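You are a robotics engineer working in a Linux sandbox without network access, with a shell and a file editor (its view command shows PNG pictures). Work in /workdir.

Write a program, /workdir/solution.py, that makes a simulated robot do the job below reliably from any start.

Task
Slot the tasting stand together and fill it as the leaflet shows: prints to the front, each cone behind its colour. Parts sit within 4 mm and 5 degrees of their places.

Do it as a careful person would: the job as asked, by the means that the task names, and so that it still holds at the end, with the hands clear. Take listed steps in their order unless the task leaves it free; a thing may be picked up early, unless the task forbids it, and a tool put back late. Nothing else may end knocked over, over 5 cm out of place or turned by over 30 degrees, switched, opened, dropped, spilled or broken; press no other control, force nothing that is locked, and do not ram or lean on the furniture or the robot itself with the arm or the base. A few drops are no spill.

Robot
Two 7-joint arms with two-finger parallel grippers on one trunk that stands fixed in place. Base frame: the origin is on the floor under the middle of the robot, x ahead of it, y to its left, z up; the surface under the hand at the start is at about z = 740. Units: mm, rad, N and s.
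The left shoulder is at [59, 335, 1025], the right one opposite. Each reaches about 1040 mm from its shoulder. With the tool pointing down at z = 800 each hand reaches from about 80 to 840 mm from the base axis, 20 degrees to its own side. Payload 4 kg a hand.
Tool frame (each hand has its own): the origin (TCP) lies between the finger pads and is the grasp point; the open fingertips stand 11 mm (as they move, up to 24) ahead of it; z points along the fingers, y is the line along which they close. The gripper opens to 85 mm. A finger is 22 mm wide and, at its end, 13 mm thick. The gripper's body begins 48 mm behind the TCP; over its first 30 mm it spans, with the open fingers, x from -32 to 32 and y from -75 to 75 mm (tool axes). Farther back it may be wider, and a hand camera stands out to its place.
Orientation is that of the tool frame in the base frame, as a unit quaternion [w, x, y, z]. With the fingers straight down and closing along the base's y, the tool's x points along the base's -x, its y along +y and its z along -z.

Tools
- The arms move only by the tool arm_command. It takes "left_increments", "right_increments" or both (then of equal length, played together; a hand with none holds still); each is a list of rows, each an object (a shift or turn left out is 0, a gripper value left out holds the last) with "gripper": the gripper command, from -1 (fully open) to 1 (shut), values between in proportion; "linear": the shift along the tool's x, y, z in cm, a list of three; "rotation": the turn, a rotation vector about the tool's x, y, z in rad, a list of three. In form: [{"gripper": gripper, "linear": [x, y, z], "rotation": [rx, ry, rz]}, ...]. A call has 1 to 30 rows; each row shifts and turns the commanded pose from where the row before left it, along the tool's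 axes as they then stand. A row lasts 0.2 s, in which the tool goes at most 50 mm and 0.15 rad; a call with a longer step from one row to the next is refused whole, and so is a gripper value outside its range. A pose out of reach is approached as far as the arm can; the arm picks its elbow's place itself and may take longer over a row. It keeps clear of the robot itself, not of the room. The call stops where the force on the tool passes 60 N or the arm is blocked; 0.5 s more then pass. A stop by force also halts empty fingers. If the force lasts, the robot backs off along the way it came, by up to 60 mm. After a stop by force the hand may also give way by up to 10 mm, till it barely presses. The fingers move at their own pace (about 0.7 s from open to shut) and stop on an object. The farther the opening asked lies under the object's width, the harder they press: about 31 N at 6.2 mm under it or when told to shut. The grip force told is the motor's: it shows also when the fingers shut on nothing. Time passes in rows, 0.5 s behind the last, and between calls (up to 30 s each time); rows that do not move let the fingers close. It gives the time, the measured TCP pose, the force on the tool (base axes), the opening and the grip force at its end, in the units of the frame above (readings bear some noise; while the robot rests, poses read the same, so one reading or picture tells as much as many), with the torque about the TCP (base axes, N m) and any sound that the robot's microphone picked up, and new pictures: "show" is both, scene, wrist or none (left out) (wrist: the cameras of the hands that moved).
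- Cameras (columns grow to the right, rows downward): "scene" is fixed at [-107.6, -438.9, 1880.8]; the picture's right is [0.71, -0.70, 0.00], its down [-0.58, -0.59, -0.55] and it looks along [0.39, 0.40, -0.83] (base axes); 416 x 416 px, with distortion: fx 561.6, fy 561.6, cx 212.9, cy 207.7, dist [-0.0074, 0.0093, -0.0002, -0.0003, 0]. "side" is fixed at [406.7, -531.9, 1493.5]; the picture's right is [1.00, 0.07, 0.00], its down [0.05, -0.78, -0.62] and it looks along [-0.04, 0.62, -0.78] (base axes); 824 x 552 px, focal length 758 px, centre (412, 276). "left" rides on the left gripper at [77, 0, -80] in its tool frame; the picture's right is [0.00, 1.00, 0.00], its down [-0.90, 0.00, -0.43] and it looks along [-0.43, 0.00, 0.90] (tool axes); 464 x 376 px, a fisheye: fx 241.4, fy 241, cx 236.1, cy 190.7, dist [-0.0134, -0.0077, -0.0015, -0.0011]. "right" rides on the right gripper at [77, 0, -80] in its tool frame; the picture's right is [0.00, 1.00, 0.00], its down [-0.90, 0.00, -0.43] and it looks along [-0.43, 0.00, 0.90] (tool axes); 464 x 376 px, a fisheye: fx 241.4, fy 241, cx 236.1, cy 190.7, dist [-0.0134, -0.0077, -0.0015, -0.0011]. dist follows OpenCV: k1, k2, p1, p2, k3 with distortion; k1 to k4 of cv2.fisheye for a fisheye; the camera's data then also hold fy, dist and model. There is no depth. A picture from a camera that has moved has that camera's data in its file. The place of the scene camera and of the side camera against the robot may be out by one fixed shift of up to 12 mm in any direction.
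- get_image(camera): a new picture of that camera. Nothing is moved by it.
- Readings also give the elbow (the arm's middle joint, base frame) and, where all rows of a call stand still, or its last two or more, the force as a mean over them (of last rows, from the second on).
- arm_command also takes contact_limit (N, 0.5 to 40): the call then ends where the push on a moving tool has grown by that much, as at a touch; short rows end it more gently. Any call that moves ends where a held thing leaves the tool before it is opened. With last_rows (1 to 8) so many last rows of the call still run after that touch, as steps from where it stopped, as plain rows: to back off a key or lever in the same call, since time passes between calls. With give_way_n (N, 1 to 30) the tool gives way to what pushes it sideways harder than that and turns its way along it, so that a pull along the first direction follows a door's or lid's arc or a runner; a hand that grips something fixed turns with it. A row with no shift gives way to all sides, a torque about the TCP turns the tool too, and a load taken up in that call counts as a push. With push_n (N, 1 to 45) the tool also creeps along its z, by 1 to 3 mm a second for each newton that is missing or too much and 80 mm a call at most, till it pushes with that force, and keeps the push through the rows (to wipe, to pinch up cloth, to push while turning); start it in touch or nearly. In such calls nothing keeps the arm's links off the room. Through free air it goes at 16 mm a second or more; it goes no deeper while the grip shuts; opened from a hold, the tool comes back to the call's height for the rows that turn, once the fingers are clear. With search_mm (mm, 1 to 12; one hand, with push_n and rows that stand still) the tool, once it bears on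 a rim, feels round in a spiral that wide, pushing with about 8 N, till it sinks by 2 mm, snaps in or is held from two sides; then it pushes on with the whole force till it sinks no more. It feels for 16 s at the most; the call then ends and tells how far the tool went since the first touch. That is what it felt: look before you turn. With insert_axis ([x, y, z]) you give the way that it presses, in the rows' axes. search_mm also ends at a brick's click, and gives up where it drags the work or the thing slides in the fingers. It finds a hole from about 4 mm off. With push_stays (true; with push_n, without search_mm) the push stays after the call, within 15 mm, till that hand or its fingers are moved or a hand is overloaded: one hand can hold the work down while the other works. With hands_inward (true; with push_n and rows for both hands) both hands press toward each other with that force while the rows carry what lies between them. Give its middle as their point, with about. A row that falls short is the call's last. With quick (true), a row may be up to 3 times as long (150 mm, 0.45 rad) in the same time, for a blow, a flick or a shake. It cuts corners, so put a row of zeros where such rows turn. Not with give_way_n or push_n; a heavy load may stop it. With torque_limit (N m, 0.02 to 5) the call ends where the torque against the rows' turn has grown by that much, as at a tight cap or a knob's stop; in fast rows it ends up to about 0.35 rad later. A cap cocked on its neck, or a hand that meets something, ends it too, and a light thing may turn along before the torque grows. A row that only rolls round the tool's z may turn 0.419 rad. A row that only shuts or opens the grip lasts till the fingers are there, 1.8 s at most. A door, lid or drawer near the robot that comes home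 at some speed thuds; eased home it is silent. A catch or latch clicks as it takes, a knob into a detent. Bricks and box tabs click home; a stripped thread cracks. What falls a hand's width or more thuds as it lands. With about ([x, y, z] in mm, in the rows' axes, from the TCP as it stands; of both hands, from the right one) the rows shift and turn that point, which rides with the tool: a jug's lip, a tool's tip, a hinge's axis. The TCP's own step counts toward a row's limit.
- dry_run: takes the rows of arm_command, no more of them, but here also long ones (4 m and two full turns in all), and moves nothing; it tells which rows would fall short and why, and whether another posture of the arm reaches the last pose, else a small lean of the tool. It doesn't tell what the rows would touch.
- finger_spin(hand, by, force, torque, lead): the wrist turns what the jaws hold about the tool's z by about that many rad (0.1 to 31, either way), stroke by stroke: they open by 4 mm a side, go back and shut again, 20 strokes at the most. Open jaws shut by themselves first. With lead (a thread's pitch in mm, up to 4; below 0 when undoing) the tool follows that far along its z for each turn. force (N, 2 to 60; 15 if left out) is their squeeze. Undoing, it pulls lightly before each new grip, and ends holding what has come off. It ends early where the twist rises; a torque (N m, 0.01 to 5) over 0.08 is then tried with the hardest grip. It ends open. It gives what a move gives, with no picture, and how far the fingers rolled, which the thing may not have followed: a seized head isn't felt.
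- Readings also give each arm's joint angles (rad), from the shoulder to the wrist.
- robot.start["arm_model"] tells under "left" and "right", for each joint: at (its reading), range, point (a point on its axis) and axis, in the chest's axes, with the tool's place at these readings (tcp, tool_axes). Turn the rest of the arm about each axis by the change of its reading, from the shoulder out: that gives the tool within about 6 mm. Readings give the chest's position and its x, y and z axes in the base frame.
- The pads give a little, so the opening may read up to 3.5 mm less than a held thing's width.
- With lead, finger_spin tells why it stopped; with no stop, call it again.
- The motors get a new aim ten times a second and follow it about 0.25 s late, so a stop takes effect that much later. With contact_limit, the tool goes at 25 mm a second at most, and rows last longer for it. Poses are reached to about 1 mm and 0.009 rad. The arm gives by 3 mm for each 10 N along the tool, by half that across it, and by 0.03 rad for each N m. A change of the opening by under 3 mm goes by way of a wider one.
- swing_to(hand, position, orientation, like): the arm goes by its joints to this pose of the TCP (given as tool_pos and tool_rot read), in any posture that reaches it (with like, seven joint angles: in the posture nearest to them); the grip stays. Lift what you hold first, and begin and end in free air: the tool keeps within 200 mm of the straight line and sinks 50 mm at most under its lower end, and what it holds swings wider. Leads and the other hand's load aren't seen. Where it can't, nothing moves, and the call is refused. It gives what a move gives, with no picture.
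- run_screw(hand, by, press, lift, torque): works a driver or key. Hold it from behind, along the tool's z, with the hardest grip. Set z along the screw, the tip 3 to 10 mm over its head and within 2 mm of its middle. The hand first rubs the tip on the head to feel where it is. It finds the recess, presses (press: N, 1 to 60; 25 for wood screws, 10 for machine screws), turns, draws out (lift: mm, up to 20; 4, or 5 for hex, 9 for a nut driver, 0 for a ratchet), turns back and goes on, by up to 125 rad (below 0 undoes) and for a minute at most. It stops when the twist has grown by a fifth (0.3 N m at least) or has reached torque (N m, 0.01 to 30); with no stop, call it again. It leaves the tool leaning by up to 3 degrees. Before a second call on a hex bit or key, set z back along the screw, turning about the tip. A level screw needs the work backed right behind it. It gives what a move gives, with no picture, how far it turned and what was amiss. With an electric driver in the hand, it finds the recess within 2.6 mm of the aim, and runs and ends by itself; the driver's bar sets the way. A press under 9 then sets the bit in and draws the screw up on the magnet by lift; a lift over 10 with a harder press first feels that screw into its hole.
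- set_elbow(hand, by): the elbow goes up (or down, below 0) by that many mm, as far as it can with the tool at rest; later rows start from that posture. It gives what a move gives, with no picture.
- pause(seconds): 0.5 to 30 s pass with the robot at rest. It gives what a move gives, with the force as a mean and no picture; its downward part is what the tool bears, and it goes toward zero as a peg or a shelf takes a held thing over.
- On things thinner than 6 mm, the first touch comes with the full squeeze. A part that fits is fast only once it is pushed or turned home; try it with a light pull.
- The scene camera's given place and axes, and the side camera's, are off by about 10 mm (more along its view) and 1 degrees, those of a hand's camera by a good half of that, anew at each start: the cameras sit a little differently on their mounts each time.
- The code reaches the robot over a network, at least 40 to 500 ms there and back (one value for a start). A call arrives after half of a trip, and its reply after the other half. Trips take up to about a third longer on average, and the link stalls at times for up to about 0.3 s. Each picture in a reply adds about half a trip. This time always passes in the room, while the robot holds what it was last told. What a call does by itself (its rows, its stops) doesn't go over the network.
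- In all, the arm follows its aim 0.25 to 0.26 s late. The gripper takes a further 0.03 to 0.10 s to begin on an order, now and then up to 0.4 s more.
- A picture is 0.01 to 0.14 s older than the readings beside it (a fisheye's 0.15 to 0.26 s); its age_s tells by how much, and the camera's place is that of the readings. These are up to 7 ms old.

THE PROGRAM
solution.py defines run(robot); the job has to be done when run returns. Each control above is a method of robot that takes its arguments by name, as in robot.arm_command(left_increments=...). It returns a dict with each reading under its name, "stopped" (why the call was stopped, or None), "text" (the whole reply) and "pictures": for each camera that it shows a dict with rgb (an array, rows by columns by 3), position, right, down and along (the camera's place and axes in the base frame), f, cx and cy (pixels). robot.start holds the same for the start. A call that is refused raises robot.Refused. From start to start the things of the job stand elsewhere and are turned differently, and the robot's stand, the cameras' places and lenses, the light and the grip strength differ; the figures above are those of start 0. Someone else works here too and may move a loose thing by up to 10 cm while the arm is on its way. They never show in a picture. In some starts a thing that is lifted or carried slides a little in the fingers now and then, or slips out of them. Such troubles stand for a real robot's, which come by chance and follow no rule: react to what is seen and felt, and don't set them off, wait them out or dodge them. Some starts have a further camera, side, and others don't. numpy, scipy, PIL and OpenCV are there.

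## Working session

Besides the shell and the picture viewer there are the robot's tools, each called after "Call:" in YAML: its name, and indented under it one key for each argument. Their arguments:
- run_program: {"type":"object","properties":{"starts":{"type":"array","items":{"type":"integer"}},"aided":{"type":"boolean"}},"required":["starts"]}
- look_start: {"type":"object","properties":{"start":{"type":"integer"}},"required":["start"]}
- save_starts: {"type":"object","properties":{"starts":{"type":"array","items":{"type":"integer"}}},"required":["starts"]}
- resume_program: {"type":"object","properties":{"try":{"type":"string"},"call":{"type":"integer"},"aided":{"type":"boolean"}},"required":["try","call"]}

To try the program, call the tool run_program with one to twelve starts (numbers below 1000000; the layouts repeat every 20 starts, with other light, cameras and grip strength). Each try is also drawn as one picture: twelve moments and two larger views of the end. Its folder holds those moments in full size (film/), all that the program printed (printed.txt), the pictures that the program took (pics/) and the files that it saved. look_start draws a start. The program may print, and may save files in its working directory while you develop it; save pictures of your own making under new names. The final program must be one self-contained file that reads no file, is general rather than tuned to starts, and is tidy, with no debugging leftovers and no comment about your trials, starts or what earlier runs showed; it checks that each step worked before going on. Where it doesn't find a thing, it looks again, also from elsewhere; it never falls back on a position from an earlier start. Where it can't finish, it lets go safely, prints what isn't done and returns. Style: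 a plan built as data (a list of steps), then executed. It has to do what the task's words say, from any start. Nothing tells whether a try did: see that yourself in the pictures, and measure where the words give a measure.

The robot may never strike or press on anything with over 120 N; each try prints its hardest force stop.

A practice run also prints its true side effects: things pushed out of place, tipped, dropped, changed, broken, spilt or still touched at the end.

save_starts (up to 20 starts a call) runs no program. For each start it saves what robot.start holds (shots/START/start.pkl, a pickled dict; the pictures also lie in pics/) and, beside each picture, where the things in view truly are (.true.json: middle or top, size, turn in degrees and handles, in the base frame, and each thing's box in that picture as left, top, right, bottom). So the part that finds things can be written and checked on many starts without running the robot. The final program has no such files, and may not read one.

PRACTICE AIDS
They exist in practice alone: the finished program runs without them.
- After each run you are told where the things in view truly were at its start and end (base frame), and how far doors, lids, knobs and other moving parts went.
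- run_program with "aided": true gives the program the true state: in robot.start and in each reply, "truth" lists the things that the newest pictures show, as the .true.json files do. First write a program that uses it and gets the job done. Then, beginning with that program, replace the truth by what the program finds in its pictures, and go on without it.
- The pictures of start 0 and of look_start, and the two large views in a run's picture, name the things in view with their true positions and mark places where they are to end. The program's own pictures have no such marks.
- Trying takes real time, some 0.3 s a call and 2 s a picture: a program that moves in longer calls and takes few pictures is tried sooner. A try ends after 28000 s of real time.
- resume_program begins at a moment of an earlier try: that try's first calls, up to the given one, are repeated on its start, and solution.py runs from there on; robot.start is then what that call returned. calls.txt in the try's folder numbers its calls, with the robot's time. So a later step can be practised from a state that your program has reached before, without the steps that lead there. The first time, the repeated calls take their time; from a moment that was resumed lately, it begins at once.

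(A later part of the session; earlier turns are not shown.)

```bash
cd /workdir/dev; cat p4_arm.py
```

```text
# ---------------------------------------------------------------- the arms

FULL_OPENING = 85.0
LONGEST_REACH = 722.0
ROW_TURN = 0.14
SLIDE = 18.0
HOVER = SLIDE + 8
LOW_THINGS, TALL_THINGS, CEILING = TABLE + 55, TABLE + 140, TABLE + 420
ROBOT = Boxes.of([(-90, 70, -70, 70, TABLE, 1900)] + [(0, 120, y - 60, y + 60, TABLE, 940) for y in (-330, 330)])
TABLE_TOP = Boxes.of([(-200, 1200, -1200, 1200, TABLE - 100, TABLE)])


class Trouble(Exception):
    """A step didn't work out."""


class Blocked(Trouble):
    """A hand met something on its way."""


class Moved(Trouble):
    """A thing isn't where it was last seen."""

    def __init__(self, name):
        super().__init__("the %s isn't where it was" % name)
        self.name = name


class Lost(Trouble):
    """The held part has left the hand."""

    def __init__(self, name, source):
        super().__init__("the %s slipped out of the hand" % name)
        self.source = source


def pointing(position, yaw, lean=0.0):
    """A tool pose with the fingers down, leaning by lean towards the heading yaw."""
    return shift(*position) @ turn(z=yaw) @ turn(y=180 - lean)


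def finger_reach(opening):
    """How far the fingertips stand ahead of the TCP."""
    return math.sqrt(57.1 ** 2 - (opening / 2 - 4.9) ** 2) - 32.8


def gripper_value(opening):
    return float(np.clip(1 - 2 * opening / FULL_OPENING, -1, 1))


def gripper_boxes(opening):
    half, tip = opening / 2, finger_reach(opening)
    spans = [(-32, 32, -60, 60, -78, -48), (-40, 40, -46, 46, -170, -78), (-58, -28, -22, 22, -127, -82),
             (38, 88, -48, 48, -185, -128), (84, 100, -22, 22, -125, -86)]
    for side in (-1, 1):
        spans += [(-11, 11, side * half, side * (half + 13), tip - 28, tip),
                  (-14, 14, side * half, side * (half + 32), tip - 58, tip - 28),
                  (-19, 19, side * 8, side * (half + 14), -48, tip - 50),
                  (-18, 18, side * 56, side * 78, -97, -35)]
    return Boxes.join([Boxes.of(spans), Boxes.of([(-17, 17, -17, 17, -36, -2)]).at(MOUNT)])


def between(start, end, yaw=None, step=30.0):
    """Poses along a straight line, turning by yaw about the vertical and by the rest as the tool leans."""
    if yaw is None:
        yaw = swing_angle(start, end)
    rest = rotation_vector(inverse(start) @ turn(z=-yaw) @ end)
    line = end[:3, 3] - start[:3, 3]
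    count = max(1, math.ceil(np.linalg.norm(line) / step),
                math.ceil((abs(math.radians(yaw)) + np.linalg.norm(rest)) / ROW_TURN))
    return [frame(start[:3, 3] + share * line, (turn(z=share * yaw) @ start)[:3, :3] @ rotation_matrix(share * rest))
            for share in np.arange(1, count + 1) / count]


def swing_angle(start, end):
    return wrap(math.degrees(math.atan2(end[1, 1], end[0, 1]) - math.atan2(start[1, 1], start[0, 1])))


def rows_through(start, poses):
    rows = []
    for pose in poses:
        twist = to_twist(inverse(start) @ pose)
        rows.append({"linear": (twist[:3] / 10).tolist(), "rotation": twist[3:].tolist()})
        start = pose
    return rows


class Arm:
    """One arm: its kinematics, its latest readings and what it holds."""

    def __init__(self, name, start):
        model = start["arm_model"][name]
        chest = frame(start["chest position"], np.array(start["chest axes"]).T)
        self.name, self.side = name, 1 if name == "left" else -1
        self.axes = unit(model["axis"]) @ chest[:3, :3].T
        self.points = carry(chest, model["point"])
        self.rest, self.limits = np.array(model["at"]), np.array(model["range"])
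        self.rest_tool = chest @ frame(model["tcp"], np.array(model["tool_axes"]).T)
        self.wrist = carry(inverse(self.rest_tool), self.points[5])
        self.camera = Camera()
        self.bias = np.zeros(3)
        self.load = self.kind = self.grip = self.source = None
        self.read(start)
        self.mount_readings = []

    def read(self, reply):
        w, x, y, z = reply[self.name + "_tool_rot"]
        self.reading = np.array(reply[self.name + "_tool_pos"], float)
        self.tool = frame(self.reading + self.bias, Rotation.from_quat([x, y, z, w]).as_matrix())
        self.joints = np.array(reply[self.name + "_joint angles"], float)
        self.opening = float(reply[self.name + "_grip_width"])
        self.force = np.array(reply[self.name + "_force"], float)
        if self.load:
            self.load.pose = self.tool @ inverse(self.grip)

    def chain(self, joints):
        """The tool's pose, and a point and the axis of each joint."""
        rotation, origin = np.eye(3), np.zeros(3)
        points, axes = np.empty((7, 3)), np.empty((7, 3))
        for index, (point, axis, angle) in enumerate(zip(self.points, self.axes, joints - self.rest)):
            points[index], axes[index] = rotation @ point + origin, rotation @ axis
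            rotation = rotation @ rotation_matrix(axis * angle)
            origin = points[index] - rotation @ point
        return frame(origin, rotation) @ self.rest_tool, points, axes

    def follow(self, joints, goal, rounds=3, fixed=None):
        """The joints after the least motion that brings the tool to the goal, or None."""
        for _ in range(rounds + 1):
            tool, points, axes = self.chain(joints)
            error = np.concatenate([(goal[:3, 3] - tool[:3, 3]) / 300,
                                    cv2.Rodrigues(goal[:3, :3] @ tool[:3, :3].T)[0][:, 0]])
            if np.linalg.norm(error) < 0.004:
                return joints
            jacobian = np.vstack([np.cross(axes, tool[:3, 3] - points).T / 300, axes.T])
            if fixed is not None:
                jacobian[:, fixed] = 0
            step = jacobian.T @ np.linalg.solve(jacobian @ jacobian.T + 1e-4 * np.eye(6), error)
            joints = joints + step / max(1.0, np.abs(step).max() / 0.5)
        return None

    def stretch(self, tool):
        """The distance from the shoulder to the wrist."""
        return float(np.linalg.norm(carry(tool, self.wrist) - self.points[1]))

    def to_limits(self, joints):
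        return float(min((joints - self.limits[:, 0]).min(), (self.limits[:, 1] - joints).min()))

    def posture(self, tool):
        """The joints for a tool pose with the elbow straight up, or None."""
        if not 270 < self.stretch(tool) < LONGEST_REACH:
            return None
        towards = carry(tool, self.wrist) - self.points[1]
        joints = np.array([math.atan2(towards[1], towards[0]) * self.axes[0, 2], 0.6, 0, 1.3, 0, 1.2, 0])
        joints[6] = math.radians(swing_angle(self.chain(joints)[0], tool)) * np.sign(self.chain(joints)[2][6, 2])
        joints = self.follow(joints, tool, 25, fixed=2)
        if joints is None:
            return None
        joints = np.radians(wrap(np.degrees(joints)))
        return joints if self.to_limits(joints) > 0.12 else None

    def links(self, joints):
        tool, points, _ = self.chain(joints)
        return Boxes.join([Boxes.around(points[1], points[3], 50), Boxes.around(points[3], points[5], 48),
                           Boxes.around(points[5], carry(tool, (0, 0, -200)), 44)])

    def boxes(self):
        return Boxes.join([self.links(self.joints), gripper_boxes(self.opening).at(self.tool)])


class Cell:
    """The robot and what it knows of the things around it."""

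    def __init__(self, robot):
        self.robot = robot
        self.arms = [Arm(name, robot.start) for name in ("left", "right")]
        self.things = {}
        self.placed = set()
        self.calibrated = False

    def other(self, arm):
        return self.arms[arm is self.arms[0]]

    def is_taken(self, name):
        return name in self.placed or any(arm.load and arm.load.name == name for arm in self.arms)

    def things_but(self, names):
        return [thing for name, thing in self.things.items() if name not in names]

    def obstacles(self, *ignored):
        return Boxes.join([ROBOT, TABLE_TOP]
                          + [thing.boxes() for thing in self.things.values() if thing not in ignored])

    def screens(self, *ignored):
        """What may stand in the way of a camera."""
        return Boxes.join(thing.boxes() for thing in self.things.values()
                          if thing not in ignored and thing.name not in ("leaflet", "unseen things"))

    def take(self, reply):
        for arm in self.arms:
            arm.read(reply)
        return reply

    def check_loads(self):
        for arm in self.arms:
            if arm.load and arm.opening < 0.4 * arm.kind.width:
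                part, arm.load = arm.load, None
                raise Lost(part.name, arm.source)

    def look(self, arm):
        """A picture from the hand at rest; the camera's place also tells the small error of the tool's reading."""
        reply = self.take(self.robot.arm_command(**{arm.name + "_increments": [{}] * 2}, show="wrist"))
        self.check_loads()
        picture = reply["pictures"][arm.name]
        if not self.calibrated:
            arm.mount_readings.append(arm.tool[:3, :3].T @ (picture["position"] - arm.reading))
            arm.camera.mount[:3, 3] = np.mean(arm.mount_readings[-4:], axis=0)
        view = View(arm.camera, picture)
        arm.bias = view.tool[:3, 3] - arm.reading
        arm.read(reply)
        if arm.camera.white is None:
            arm.camera.white = view.table_colour()
        view.robot = Boxes.join([gripper_boxes(arm.opening).at(arm.tool), self.other(arm).boxes()])
        return view

    # ---- moves

    def command(self, arm, rows, **options):
        """Play the rows; returns why they were stopped, or None."""
        for first in range(0, len(rows), 30):
            reply = self.take(self.robot.arm_command(**{arm.name + "_increments": rows[first:first + 30]}, **options))
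            self.check_loads()
            if reply["stopped"]:
                return reply["stopped"]
        return None

    def straight(self, arm, goal, step=30.0, **options):
        return self.command(arm, rows_through(arm.tool, between(arm.tool, goal, step=step)) + [{}, {}], **options)

    def nudge(self, arm, offset, step=5.0, **options):
        """Shift the commanded pose by an offset in base axes."""
        count = max(1, math.ceil(np.linalg.norm(offset) / step))
        row = {"linear": (arm.tool[:3, :3].T @ np.asarray(offset, float) / count / 10).tolist()}
        return self.command(arm, [row] * count + [{}, {}], **options)

    def settle(self, arm, goal, tolerance, point=(0, 0, 0)):
        """Go to a nearby pose, then take out the error left at a point of the tool by small shifts alone."""
        distance, angle = gap(arm.tool, goal)
        stopped = (distance > 3 or angle > 0.5) and self.straight(arm, goal, 8.0, contact_limit=6)
        for _ in range(4):
            if stopped or np.linalg.norm(arm.force) > 8:
                raise Blocked("the %s hand met something" % arm.name)
            error = carry(goal, point) - carry(arm.tool, point)
            if np.linalg.norm(error[:2]) < tolerance and abs(error[2]) < 3 * tolerance:
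                return
            stopped = self.nudge(arm, error, contact_limit=6)

    def set_opening(self, arm, opening):
        self.command(arm, [{"gripper": gripper_value(opening)}, {}])

    def open_safely(self, arm, opening):
        """Set the opening, first taking the hand away if the fingers would have no room."""
        if abs(arm.opening - opening) > 2:
            around = Boxes.join([self.obstacles(), self.other(arm).boxes()])
            if gripper_boxes(opening).at(arm.tool).clearance(around) < 4:
                self.park(arm)
            self.set_opening(arm, opening)

    # ---- routes

    def margins(self, arm, joints, tool, hand, obstacles, rival):
        """How far the hand keeps from the obstacles, the forearm from the things, and both from the other arm."""
        moved, links = hand.at(tool), arm.links(joints)
        return np.array([moved.clearance(obstacles, 10), links[1:].clearance(obstacles[len(ROBOT.centres):], 10),
                         Boxes.join([moved, links]).clearance(rival, 15)])

    def trace(self, arm, joints, poses, scene, least):
        """The joints at the end of the poses, or None if a limit or an obstacle is in the way."""
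        track, spare = [], min(0.03, arm.to_limits(joints) - 0.02)
        for pose in poses:
            joints = arm.follow(joints, pose, 5) if arm.stretch(pose) < LONGEST_REACH + 6 else None
            if joints is None or arm.to_limits(joints) < spare:
                return None
            track.append(joints)
        if all(np.all(self.margins(arm, angles, pose, *scene) >= least) for pose, angles in zip(poses, track)):
            return joints
        return None

    def route(self, arm, goal, floor):
        """The poses of a way up, across over the floor height and down to the goal, or None."""
        start, hand = arm.tool, self.hand_boxes(arm)
        obstacles = self.obstacles(arm.load)
        scene = hand, obstacles, self.other(arm).boxes()
        beneath = Boxes.join([obstacles, Boxes.of([(150, 1200, -1200, 1200, TABLE, floor)])])
        rises = sorted(((up, down) for up in range(0, 271, 30) for down in range(0, 271, 30)), key=sum)
        least = self.margins(arm, arm.joints, start, *scene) - 2
        least[0] = min(least[0], hand.at(goal).clearance(obstacles) - 2)
        yaw, heads = swing_angle(start, goal), {}
        for up, down in rises:
            first, last = shift(z=up) @ start, shift(z=down) @ goal
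            if (arm.stretch(last) > LONGEST_REACH or last[2, 3] > max(CEILING, goal[2, 3])
                    or first[2, 3] > max(CEILING, start[2, 3])
                    or min(hand.at(pose).clearance(beneath) for pose in (first, last)) < 10):
                continue
            if up not in heads:
                head = between(start, first) if up else []
                heads[up] = head, self.trace(arm, arm.joints, head, scene, least)
            head, raised = heads[up]
            if raised is None:
                continue
            for turning in (yaw, yaw - math.copysign(360, yaw)):
                across = between(first, last, turning)
                if any(hand.at(pose).clearance(beneath) < 10 for pose in across[::-3]):
                    break
                arrived = self.trace(arm, raised, across, scene, (8, *least[1:]))
                tail = between(last, goal) if down else []
                if arrived is not None and self.trace(arm, arrived, tail, scene, least) is not None:
                    return head + across + tail
        return None

    def hand_boxes(self, arm):
        """The hand and its load, with room for the load to slide down between the pads."""
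        hand = gripper_boxes(arm.opening)
        if not arm.load:
            return hand
        return Boxes.join([hand] + [arm.load.shape.boxes.at(inverse(arm.grip) @ shift(z=-slide))
                                    for slide in (0, SLIDE)])

    def try_travel(self, arm, goal):
        poses = next(filter(None, (self.route(arm, goal, floor) for floor in (TALL_THINGS, LOW_THINGS))), None)
        if poses is None:
            return False
        stopped = self.command(arm, rows_through(arm.tool, poses) + [{}, {}])
        if stopped or gap(arm.tool, goal)[0] > 12:
            raise Blocked("the %s arm didn't get through" % arm.name)
        return True

    def travel(self, arm, goal):
        """Go to a pose through free air, if need be with the other arm parked and by way of the own parking place."""
        if self.try_travel(arm, goal):
            return
        other = self.other(arm)
        if not any(self.park(mover) and self.try_travel(arm, goal) for mover in (other, arm, other)):
            raise Trouble("no free way for the %s arm" % arm.name)

    def park(self, arm):
        """Take the arm out to its own side, high up and with its wrist unwound; tells whether it got there."""
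        places = [np.array([x, arm.side * y, 1090.0]) for x, y in ((290, 640), (400, 560), (450, 400))]
        if np.linalg.norm(arm.tool[:3, 3] - places[0]) > 20:
            yaws = [180 + arm.side * 50 + extra for extra in (0, -60, 60, -120, 120)]
            if not any(self.try_travel(arm, pointing(place, yaw)) for place in places for yaw in yaws):
                return False
        self.raise_elbow(arm)
        return True

    def raise_elbow(self, arm):
        joints = arm.posture(arm.tool)
        if joints is not None and abs(arm.joints[2]) > 0.3 and abs(joints[6] - arm.joints[6]) < 2:
            x, y, z, w = Rotation.from_matrix(arm.tool[:3, :3]).as_quat()
            try:
                self.take(self.robot.swing_to(hand=arm.name, position=arm.reading.tolist(),
                                              orientation=[w, x, y, z], like=joints.tolist()))
            except self.robot.Refused:
                pass

    def aim(self, arm, target, distance, yaw, lean):
        """The tool pose from which the camera sees the target a little over the picture's middle."""
        tool = pointing((0, 0, 0), yaw, lean)
        tool[:3, 3] = np.asarray(target) - carry(tool @ MOUNT, (0, -0.1 * distance, distance))
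        return tool

    def is_free(self, arm, tool, margin=15.0):
        joints = arm.posture(tool)
        if joints is None:
            return False
        hand = self.hand_boxes(arm).at(tool)
        return (hand.clearance(self.obstacles(arm.load)) > margin
                and Boxes.join([hand, arm.links(joints)]).clearance(self.other(arm).boxes()) > 25)

    def go_to_any(self, arm, poses, movers):
        """Go to the first of the poses that the arm can get to, parking the movers in turn while there is none."""
        for mover in (*movers, None):
            free = list(islice((tool for tool in poses if self.is_free(arm, tool)), 5))
            if any(self.try_travel(arm, tool) for tool in free):
                return True
            if mover and (free or mover is not arm):
                self.park(mover)
        return False
```

```bash
cd /workdir/dev; cat p5_survey.py p6_job.py
```

```text
# ---------------------------------------------------------------- finding the things

WORK_AREA = (180, 760, -520, 520)
RACK_PITCH = 42.0
RACK_BOARDS = ("sign board", "rear side board", "front side board", "label rail")
CARRIER_HOLES = (-113.5, -37.8, 37.8, 113.5)
ON_TABLE = freedom(10, 10, 0.02, 0.002, 0.002, 5)
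IN_RACK = freedom(8, 3, 1, 3, 0.3, 2)
UPRIGHT = freedom(8, 8, 1.5, 1, 1, 0.01)


def around(pose, reach):
    x, y = pose[:2, 3]
    return x - reach, x + reach, y - reach, y + reach


def borne_out(cell, thing, views, play, guesses=(), least=0.55, reaches=(8, 5, 3, 2)):
    """Fit the thing from its pose and, unless that does well, from other guesses too.

    If the views bear out none of the fits, the thing keeps its pose.
    """
    before, screens = thing.pose, cell.screens(thing)
    best, found = 0.0, before
    for guess in [before, *guesses]:
        thing.pose = guess
        support = fit(thing, views, screens, play, reaches)
        score = evidence(support) * (1 if guess is before else 0.85)
        if overall(support) >= least and score > best:
            best, found = score, thing.pose
        if guess is before and overall(support) > 0.8:
            break
    thing.pose = found
    return best > 0


def look_over(cell, point, yaw=0.0):
    """A view from high above a point of the table, with the free hand that gets there best."""
    point = np.array([point[0], point[1], TABLE])
    for arm in sorted(cell.arms, key=lambda arm: -arm.side * point[1]):
        if not arm.load:
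            cell.open_safely(arm, FULL_OPENING)
            towards = unit((arm.points[1] - point) * (1, 1, 0))
            poses = [shift(*(closer * towards)) @ cell.aim(arm, point, distance, yaw + extra, -10)
                     for closer in (0, 60, 120, 180) for distance in (400, 350) for extra in (0, 30, -30)]
            if cell.go_to_any(arm, poses, (cell.other(arm), arm)):
                return [cell.look(arm)]
    return []


def look_at(cell, point, bearing, distance=260.0):
    """A slanting view of a point by a free hand, along a bearing (degrees) or close to it."""
    for arm in sorted(cell.arms, key=lambda arm: -arm.side * point[1]):
        if not arm.load:
            cell.open_safely(arm, FULL_OPENING)
            poses = [cell.aim(arm, point, distance + further, bearing + extra + flip, lean)
                     for extra in (0, 25, -25, 50, -50) for further in (0, 50)
                     for flip, lean in ((0, 20), (0, 8), (180, -58))]
            if cell.go_to_any(arm, poses, (cell.other(arm), arm)):
                return [cell.look(arm)]
    return []


def look_around(cell, thing, bearing=55):
    """Two slanting views of a thing, one from either side."""
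    point = np.array([*thing.pose[:2, 3], max(thing.pose[2, 3], TABLE + 50)])
    return look_at(cell, point, bearing, 300) + look_at(cell, point, -bearing, 300)


def overview(cell):
    """A view of the table from high above with each hand."""
    for arm in cell.arms:
        cell.set_opening(arm, FULL_OPENING)
    views = []
    for arm in sorted(cell.arms, key=lambda arm: arm.side * arm.tool[1, 3]):
        poses = [pointing((400, arm.side * y, 1080), yaw, -10) for y in (190, 250) for yaw in (0, 20, -20)]
        cell.go_to_any(arm, poses, (arm,))
        views.append(cell.look(arm))
    return views


def find_plinth(cell, views, area):
    """The plinth, turned the way that its slots and pocket bear out best, and what stands on it."""
    known = cell.things.get("plinth")
    others = cell.screens(known, *(cell.things[name] for name in cell.placed))
    score, pose = search(views, PLINTH_MARKS, area, range(0, 180, 4), others)
    if score < 0.25:
        return []
    ways = [Thing("plinth", PLINTH, pose @ turn(z=angle)) for angle in (0, 180)]
    support = {way: overall(fit(way, views, others, ON_TABLE, (10, 6, 4, 2))) for way in ways}
    plinth = min(ways, key=lambda way: gap(way.pose, known.pose)[1]) if cell.placed else max(ways, key=support.get)
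    if cell.calibrated and support[plinth] < 0.3:
        return []
    return [plinth] + [cell.things[name].moved(plinth.pose @ inverse(known.pose)) for name in cell.placed]


def far_edge(plinth):
    return plinth.pose[0, 3] + plinth.boxes().extents[0, 0]


def find_leaflet(cell, views, area):
    score, pose = search(views, LEAFLET_MARKS, area, range(-98, -81, 4), cell.screens())
    return [Thing("leaflet", LEAFLET, pose)] if score > 0.4 else []


def find_rack(cell, views, area):
    """The rack and the boards still in it, from the sign at its back."""
    waiting = [name for name in RACK_BOARDS if not cell.is_taken(name)]
    marks = SIGN_MARKS if "rear side board" in waiting else SIGN_MARKS[:-1]
    score, pose = search(views, marks, area, range(-180, 180, 4))
    if score < 0.55:
        return []
    sign = Thing("sign board", SIGN, pose @ shift(z=THICK))
    rack = RACK.boxes.at(pose @ shift(y=-1.5 * RACK_PITCH))
    if overall(fit(sign, views, rack, freedom(8, 8, 1, 0.5, 0.3, 4))) < 0.3:
        return []
    found = sign.pose @ shift(0, -1.5 * RACK_PITCH, -THICK)
    if "rack" in cell.things:
        before = cell.things["rack"].pose
        found = min((found, sign.pose @ turn(z=180) @ shift(0, -1.5 * RACK_PITCH, -THICK)),
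                    key=lambda way: gap(way, before)[1])
        return [cell.things[name].moved(found @ inverse(before)) for name in waiting + ["rack"]]
    shapes = (SIGN, SIDE, SIDE, make_rail(CONE_COLOURS))
    return [Thing("rack", RACK, found)] + [Thing(name, shape, sign.pose @ shift(y=-row * RACK_PITCH))
                                           for row, (name, shape) in enumerate(zip(RACK_BOARDS, shapes))]


def find_shelf(cell, views, area):
    score, pose = search(views, SHELF_MARKS, area, range(0, 180, 3))
    if score < 0.45:
        return []
    shelf = Thing("cone shelf", SHELF, pose @ shift(z=14))
    others = cell.screens(cell.things.get("cone shelf"), cell.things.get("shelf rest"))
    if overall(fit(shelf, views, others, ON_TABLE)) < 0.35:
        return []
    return [shelf, Thing("shelf rest", SHELF_REST, shelf.pose @ shift(z=-14))]


def find_cones(cell, views, area):
    """The carrier, by the row of cones still in it, and which cone stands where."""
    colours = [colour for colour in CONE_COLOURS if not cell.is_taken(colour + " cone")]
    known = cell.things.get("carrier")
    others = cell.screens(known, *(cell.things.get(colour + " cone") for colour in colours))
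    if known:
        holes = [(inverse(known.pose) @ cell.things[colour + " cone"].pose)[0, 3] for colour in colours]
        yaws = heading(known.pose) + (np.arange(-45, 46, 3) if len(holes) > 1 else np.zeros(1))
    else:
        holes, yaws = CARRIER_HOLES, range(0, 180, 3)
    row = [(points + (x, 0, 0), paint, weight / len(holes))
           for x in holes for points, paint, weight in cone_marks("cone")]
    score, carrier = search(views, row, area, yaws, others)
    table = [[search(views, cone_marks(colour), around(carrier @ shift(x), 8), [0], others, 2.0) for x in holes]
             for colour in colours]
    order = max(permutations(range(len(holes))), key=lambda order: sum(row[k][0] for row, k in zip(table, order)))
    cones = [Thing(colour + " cone", Cone(colour), row[k][1] @ shift(z=85 - CONE_SUNK))
             for colour, row, k in zip(colours, table, order)]
    supports = [fit(cone, views, others, UPRIGHT, (8, 6, 4, 3)) for cone in cones]
    if score < 0.4 or overall(sum(supports, [])) < 0.5:
        return []
    places, weights = np.take(holes, order), np.array([evidence(support) + 1 for support in supports])
    along, across = np.array([(inverse(carrier) @ cone.pose)[:2, 3] for cone in cones]).T
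    slope, aside = np.polyfit(places, across, 1, w=weights) if len(cones) > 1 else (0.0, across[0])
    carrier = carrier @ shift(np.average(along - places, weights=weights ** 2), aside) @ turn(z=math.degrees(slope))
    for cone, x in zip(cones, places):
        cone.pose = carrier @ shift(x, 0, 85 - CONE_SUNK)
    return cones + [Thing("carrier", CARRIER, carrier)]


def find_pot(cell, views, area):
    """Of the places where something like toothpicks shows, the one where the pot's edges do too."""
    others = cell.screens(cell.things.get("toothpick pot"))
    best, found = 0.0, []
    for score, pose in islice(peaks(views, POT_MARKS, area, [0], others), 6):
        pot = Thing("toothpick pot", Pot(), pose)
        support = overall(fit(pot, views, others, UPRIGHT, (5, 3, 2)))
        dbg('   pot?', round(score, 2), round(support, 2), pose[:2, 3])
        if score > 0.5 and support > 0.52 and score * support ** 2 > best:
            best, found = score * support ** 2, [pot]
    return found


def locate(cell, name, finder, views, area):
    """Find a thing and those that go with it; while it doesn't show, add views from other places."""
    x0, x1, y0, y1 = area
    for along, across, yaw in ((0.5, 0.75, 0), (0.5, 0.25, 0), (0.75, 0.5, 60), (0.25, 0.5, -60), (None,) * 3):
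        found = finder(cell, views, area) if views else []
        if found:
            cell.things.update((thing.name, thing) for thing in found)
            return
        if yaw is not None:
            views += look_over(cell, (x0 + along * (x1 - x0), y0 + across * (y1 - y0)), yaw)
    raise Trouble("can't find the " + name)


def calibrate(cell):
    """Look at the plinth from all sides with each hand, and so learn where the cameras really sit."""
    plinth, views = cell.things["plinth"], []
    middle = carry(plinth.pose, (0, 0, PLINTH_TOP))
    for arm in cell.arms:
        cell.park(cell.other(arm))
        towards = unit((arm.points[1] - middle) * (1, 1, 0))
        for yaw, lean, aside in ((0, 15, 0), (90, -25, 0), (180, -10, 90), (180, 10, -90), (270, -20, 0)):
            target = middle + carry(turn(z=yaw), (0, aside, 0))
            poses = [shift(*(closer * towards)) @ cell.aim(arm, target, distance, yaw + extra, lean)
                     for closer in (0, 50, 100, 150) for distance in (255, 285) for extra in (0, -20, 20)]
            if cell.go_to_any(arm, poses, (arm,)):
                views.append(cell.look(arm))
    cameras, start, results = [arm.camera for arm in cell.arms], plinth.pose, []
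    for angle in (0, 180):
        plinth.pose = start @ turn(z=angle)
        for camera in cameras:
            camera.offset = np.eye(4)
        support = fit(plinth, views, Boxes.of([]), freedom(20, 20, 0.1, 0.01, 0.01, 5),
                      (36, 28, 20, 14, 9, 5, 3, 2, 1.5), cameras)
        results.append((support, plinth.pose, [camera.offset for camera in cameras]))
    support, plinth.pose, offsets = max(results, key=lambda result: overall(result[0]))
    agreeing = [view.camera for view, (share, count) in zip(views, support) if share > 0.6 and count > 40]
    cell.calibrated = all(agreeing.count(camera) >= 3 for camera in cameras)
    for camera, offset in zip(cameras, offsets):
        camera.offset = offset if cell.calibrated else np.eye(4)
    if not cell.calibrated:
        raise Trouble("the pictures of the plinth don't agree")
    return views


def read_prints(cell):
    """Turn the rail's and the sign's frames so that their prints are in front; returns the labels' order."""
    rack, rail, sign = (cell.things[name] for name in ("rack", "label rail", "sign board"))
    views = look_at(cell, carry(rack.pose, (0, 0, 60)), heading(rack.pose) + 90)
    before = sign.pose
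    borne_out(cell, sign, views, freedom(8, 8, 0.3, 0.1, 0.1, 3))
    for name in ("rack", *RACK_BOARDS[1:]):
        cell.things[name].pose = sign.pose @ inverse(before) @ cell.things[name].pose
    views = [view for view in views if unit(carry(inverse(rail.pose), view.eye))[1] < -0.25]

    def shares(part, paint, xs, zs):
        return max((view.share(paint, carry(part.pose, grid(xs, [-THICK / 2], zs))) for view in views), default=0.0)

    labels = np.array([[shares(rail, colour, x + np.arange(-15, 16, 5), (28, 33, 38)) for x in HOLES]
                       for colour in CONE_COLOURS])
    plain, lettered = (shares(sign, paint, np.arange(-90, 91, 2), np.arange(92, 112, 2)) for paint in ("red", "gold"))
    dbg('labels', labels.round(2).tolist(), 'sign', plain, lettered)
    if plain > 0.9 and lettered < 0.01:
        sign.pose = sign.pose @ turn(z=180)
    if views and labels.max() < 0.15:
        rail.pose = rail.pose @ turn(z=180)
    order = max(permutations(range(4)), key=lambda rows: labels[rows, range(4)].sum())
    colours = [CONE_COLOURS[row] for row in order] if labels[order, range(4)].mean() > 0.3 else CONE_COLOURS
    rail.shape = make_rail(colours)
    return colours


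def survey(cell):
    """Find all the things of the job, starting afresh if that fails; returns the labels' order."""
    for tries_left in (2, 1, 0):
        try:
            find_all(cell)
            return read_prints(cell)
        except Trouble:
            dbg('TROUBLE survey')
            if not tries_left:
                raise
            for arm in cell.arms:
                cell.park(arm)


def find_all(cell):
    cell.things = {"unseen things": Thing("unseen things", UNSEEN, np.eye(4))}
    views = overview(cell)
    locate(cell, "plinth", find_plinth, views, WORK_AREA)
    x, y = far_edge(cell.things["plinth"]), cell.things["plinth"].pose[1, 3]
    cell.things["leaflet"] = Thing("leaflet", LEAFLET, shift(x + 20, y, TABLE) @ turn(z=-90))
    views += calibrate(cell)
    x, y = far_edge(cell.things["plinth"]), cell.things["plinth"].pose[1, 3]
    cell.things.update((thing.name, thing) for thing in find_leaflet(cell, views, (x, x + 200, y - 120, y + 120)))
    for name, finder in (("board rack", find_rack), ("cone shelf", find_shelf), ("cones", find_cones),
                         ("toothpick pot", find_pot)):
        locate(cell, name, finder, views, WORK_AREA)
    del cell.things["unseen things"]


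def find_again(cell, name):
    """Look for a thing, from above and from two sides, first near the place where it was last seen."""
    finders = {"plinth": find_plinth, "cone shelf": find_shelf, "toothpick pot": find_pot}
    finder = finders.get(name, find_rack if name in RACK_BOARDS else find_cones)
    thing = cell.things[{find_rack: "rack", find_cones: "carrier"}.get(finder, name)]
    views = look_over(cell, thing.pose[:2, 3]) + look_around(cell, thing)
    try:
        locate(cell, name, finder, views, around(thing.pose, 170))
    except Trouble:
        locate(cell, name, finder, views, WORK_AREA)
# ---------------------------------------------------------------- the plan

LEANS = (0, -15, 15, -30, 30)
ANY_TURN = tuple(range(0, 360, 15))


@dataclass(eq=False)
class Kind:
    """How a kind of part is handled. The fingers close along its y."""
    width: float        # between the pads
    gape: float         # the opening on the way to it and from it
    height: float       # of the point where it is held, over its origin
    bites: tuple        # how far the fingertips may reach past that point, the best first
    top: float          # its own height
    lift: float         # the rise that takes it clear of where it waits or sits
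    depth: float        # how far over its seat it first meets the stand
    press: float        # the force that seats it; 0 for what just rests there
    symmetry: tuple     # the turns that leave it the same
    play: np.ndarray    # its freedom where it waits


@dataclass(eq=False)
class Step:
    part: str
    kind: Kind
    seat: np.ndarray    # in the plinth's frame
    halts: tuple = ()   # seats where it may change hands if no single hand can do the step


SIDE_KIND = Kind(THICK, 14, SHOULDER, (25, 11), 99, 32, TAB, 8, (0, 180), IN_RACK)
RAIL_KIND = Kind(THICK, 24, 38, (14, 10), 50, 46, 2 * NOTCH, 8, (0,), IN_RACK)
SIGN_KIND = Kind(THICK, 24, 110, (15,), 134, 46, 2 * NOTCH, 8, (0,), IN_RACK)
SHELF_KIND = Kind(52, 62, 3, (13, 9), THICK, 25, 9, 6, (0, 180), ON_TABLE)
CONE_KIND = Kind(2 * CONE_RADIUS, 56, CONE_HEIGHT, (23, 17, 11), CONE_HEIGHT, 85, CONE_SUNK, 0, ANY_TURN, UPRIGHT)
POT_KIND = Kind(2 * POT_RADIUS, 40, 31, (10, 5), 58, 30, POCKET_DEPTH, 5, ANY_TURN, UPRIGHT)

SIDE_FOOT = PLINTH_TOP - TAB
HUNG = SIDE_FOOT + SHOULDER - 2 * NOTCH
SHELF_FOOT = SIDE_FOOT + SHOULDER


def make_plan(cell, colours):
    """The leaflet's steps. Cones go into every other hole first, which leaves the fingers the most room."""
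    plinth, rack = cell.things["plinth"], cell.things["rack"]
    near, far = sorted((shift(x, SLOT_Y, SIDE_FOOT) @ turn(z=90) for x in (-SLOT_X, SLOT_X)),
                       key=lambda seat: gap(plinth.pose @ seat, rack.pose)[0])
    return [
        Step("front side board", SIDE_KIND, far, (near,)),
        Step("rear side board", SIDE_KIND, near),
        Step("label rail", RAIL_KIND, shift(0, SLOT_Y - NOTCH_Y, HUNG)),
        Step("cone shelf", SHELF_KIND, shift(0, SLOT_Y, SHELF_FOOT)),
        Step("sign board", SIGN_KIND, shift(0, SLOT_Y + NOTCH_Y, HUNG)),
        *[Step(colours[hole] + " cone", CONE_KIND, shift(HOLES[hole], SLOT_Y, SHELF_FOOT + THICK - CONE_SUNK))
          for hole in (0, 2, 1, 3)],
        Step("toothpick pot", POT_KIND, shift(*POCKET, PLINTH_TOP - POCKET_DEPTH)),
    ]


# ---------------------------------------------------------------- choosing a hand and a hold


@dataclass
class Choice:
    cost: float
    arm: Arm
    grip: np.ndarray    # the tool in the part's frame
    standoff: float     # how far over its hold the hand stops to look
    take: np.ndarray    # the turn of the part's frame for picking it up
    seat: np.ndarray    # the part's place in the plinth's frame


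def holds(kind):
    """The ways to hold a part, the best first: (cost, the tool in its frame, the standoff)."""
    flips = (0,) if 180 in kind.symmetry else (0, 180)
    return sorted(((abs(lean) / 12 + (kind.bites[0] - bite) / 8,
                    shift(z=kind.height) @ pointing((0, 0, 0), flip, lean) @ shift(z=bite - finger_reach(kind.width)),
                    kind.top - kind.height + bite + 22)
                   for lean in LEANS for flip in flips for bite in kind.bites), key=lambda hold: hold[0])


def finger_play(kind):
    return (kind.gape - kind.width) / 2 - 1.8


def evasion(tool, hand, obstacles, play):
    """The shift along the closing line, within the play, that keeps the hand clearest: (clearance, shift)."""
    best = (-np.inf, 0.0)
    for y in sorted(set(np.linspace(-play, play, 5)), key=abs):
        clearance = hand.at(tool @ shift(y=y)).clearance(obstacles, 5.0)
        if clearance > best[0] + 0.1:
            best = (clearance, y)
        if clearance >= 5.0 or clearance < -2 * play:
            break
    return best


def release_height(tool, kind, obstacles):
    """How far over its seat a part that just rests there is let go, so that the fingers stay clear."""
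    if kind.press:
        return 0.0
    hand = gripper_boxes(kind.gape)
    height = 0.0
    while height < 22:
        missing = 2.0 - hand.at(shift(z=height) @ tool).clearance(obstacles, 5.0)
        if missing <= 0:
            return height
        height += max(missing, 1.0)
    return 0.0


def strain(arm, tool, kind, rise, obstacles, play=0.0):
    """How awkward it is to come down on a pose from so far above; infinite if it can't be done."""
    top = shift(z=rise) @ tool
    if arm.stretch(top) > LONGEST_REACH:
        return np.inf
    hand = gripper_boxes(kind.gape)
    clearance = np.inf
    for height in (0, rise / 3, 2 * rise / 3, rise):
        clearance = min(clearance, evasion(shift(z=height) @ tool, hand, obstacles, play)[0])
        if clearance < 0.5:
            return np.inf
    postures = [arm.posture(pose) for pose in (tool, top)]
    if any(joints is None for joints in postures) or arm.links(postures[0])[1:].clearance(obstacles) < 15:
        return np.inf
    return (max(arm.stretch(top) - 650, 0) / 25 + max(380 - arm.stretch(tool), 0) / 25 + (5 - clearance) / 2
            + 4 * max(abs(postures[0][6]) - 2.2, 0) + max(-arm.side * tool[1, 3] - 100, 0) / 60)


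def easiest(options):
    """The least of (cost, angle) pairs, stopping at the first that costs next to nothing."""
    best = (np.inf, 0)
    for option in options:
        best = min(best, option)
        if best[0] < 0.05:
            break
    return best


def choose(cell, step):
    """The easiest way for one hand to take the part to its seat, or None."""
    part, plinth, kind = cell.things[step.part], cell.things["plinth"], step.kind
    obstacles = cell.obstacles(part)

    def placing(arm, grip, angle):
        tool = plinth.pose @ step.seat @ turn(z=angle) @ grip
        early = release_height(tool, kind, obstacles)
        return strain(arm, shift(z=early) @ tool, kind, kind.depth + HOVER - early, obstacles) + early / 4

    best = None
    for own, grip, standoff in holds(kind):
        for arm in cell.arms:
            if best and best.cost <= own:
                return best
            picking, take = easiest((strain(arm, part.pose @ turn(z=angle) @ grip, kind, max(standoff, kind.lift),
                                            obstacles, finger_play(kind)), angle) for angle in kind.symmetry)
            if own + picking < (best.cost if best else np.inf):
                setting, put = easiest((placing(arm, grip, angle), angle) for angle in kind.symmetry)
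                if own + picking + setting < (best.cost if best else np.inf):
                    best = Choice(own + picking + setting, arm, grip, standoff, turn(z=take), step.seat @ turn(z=put))
    return best
```

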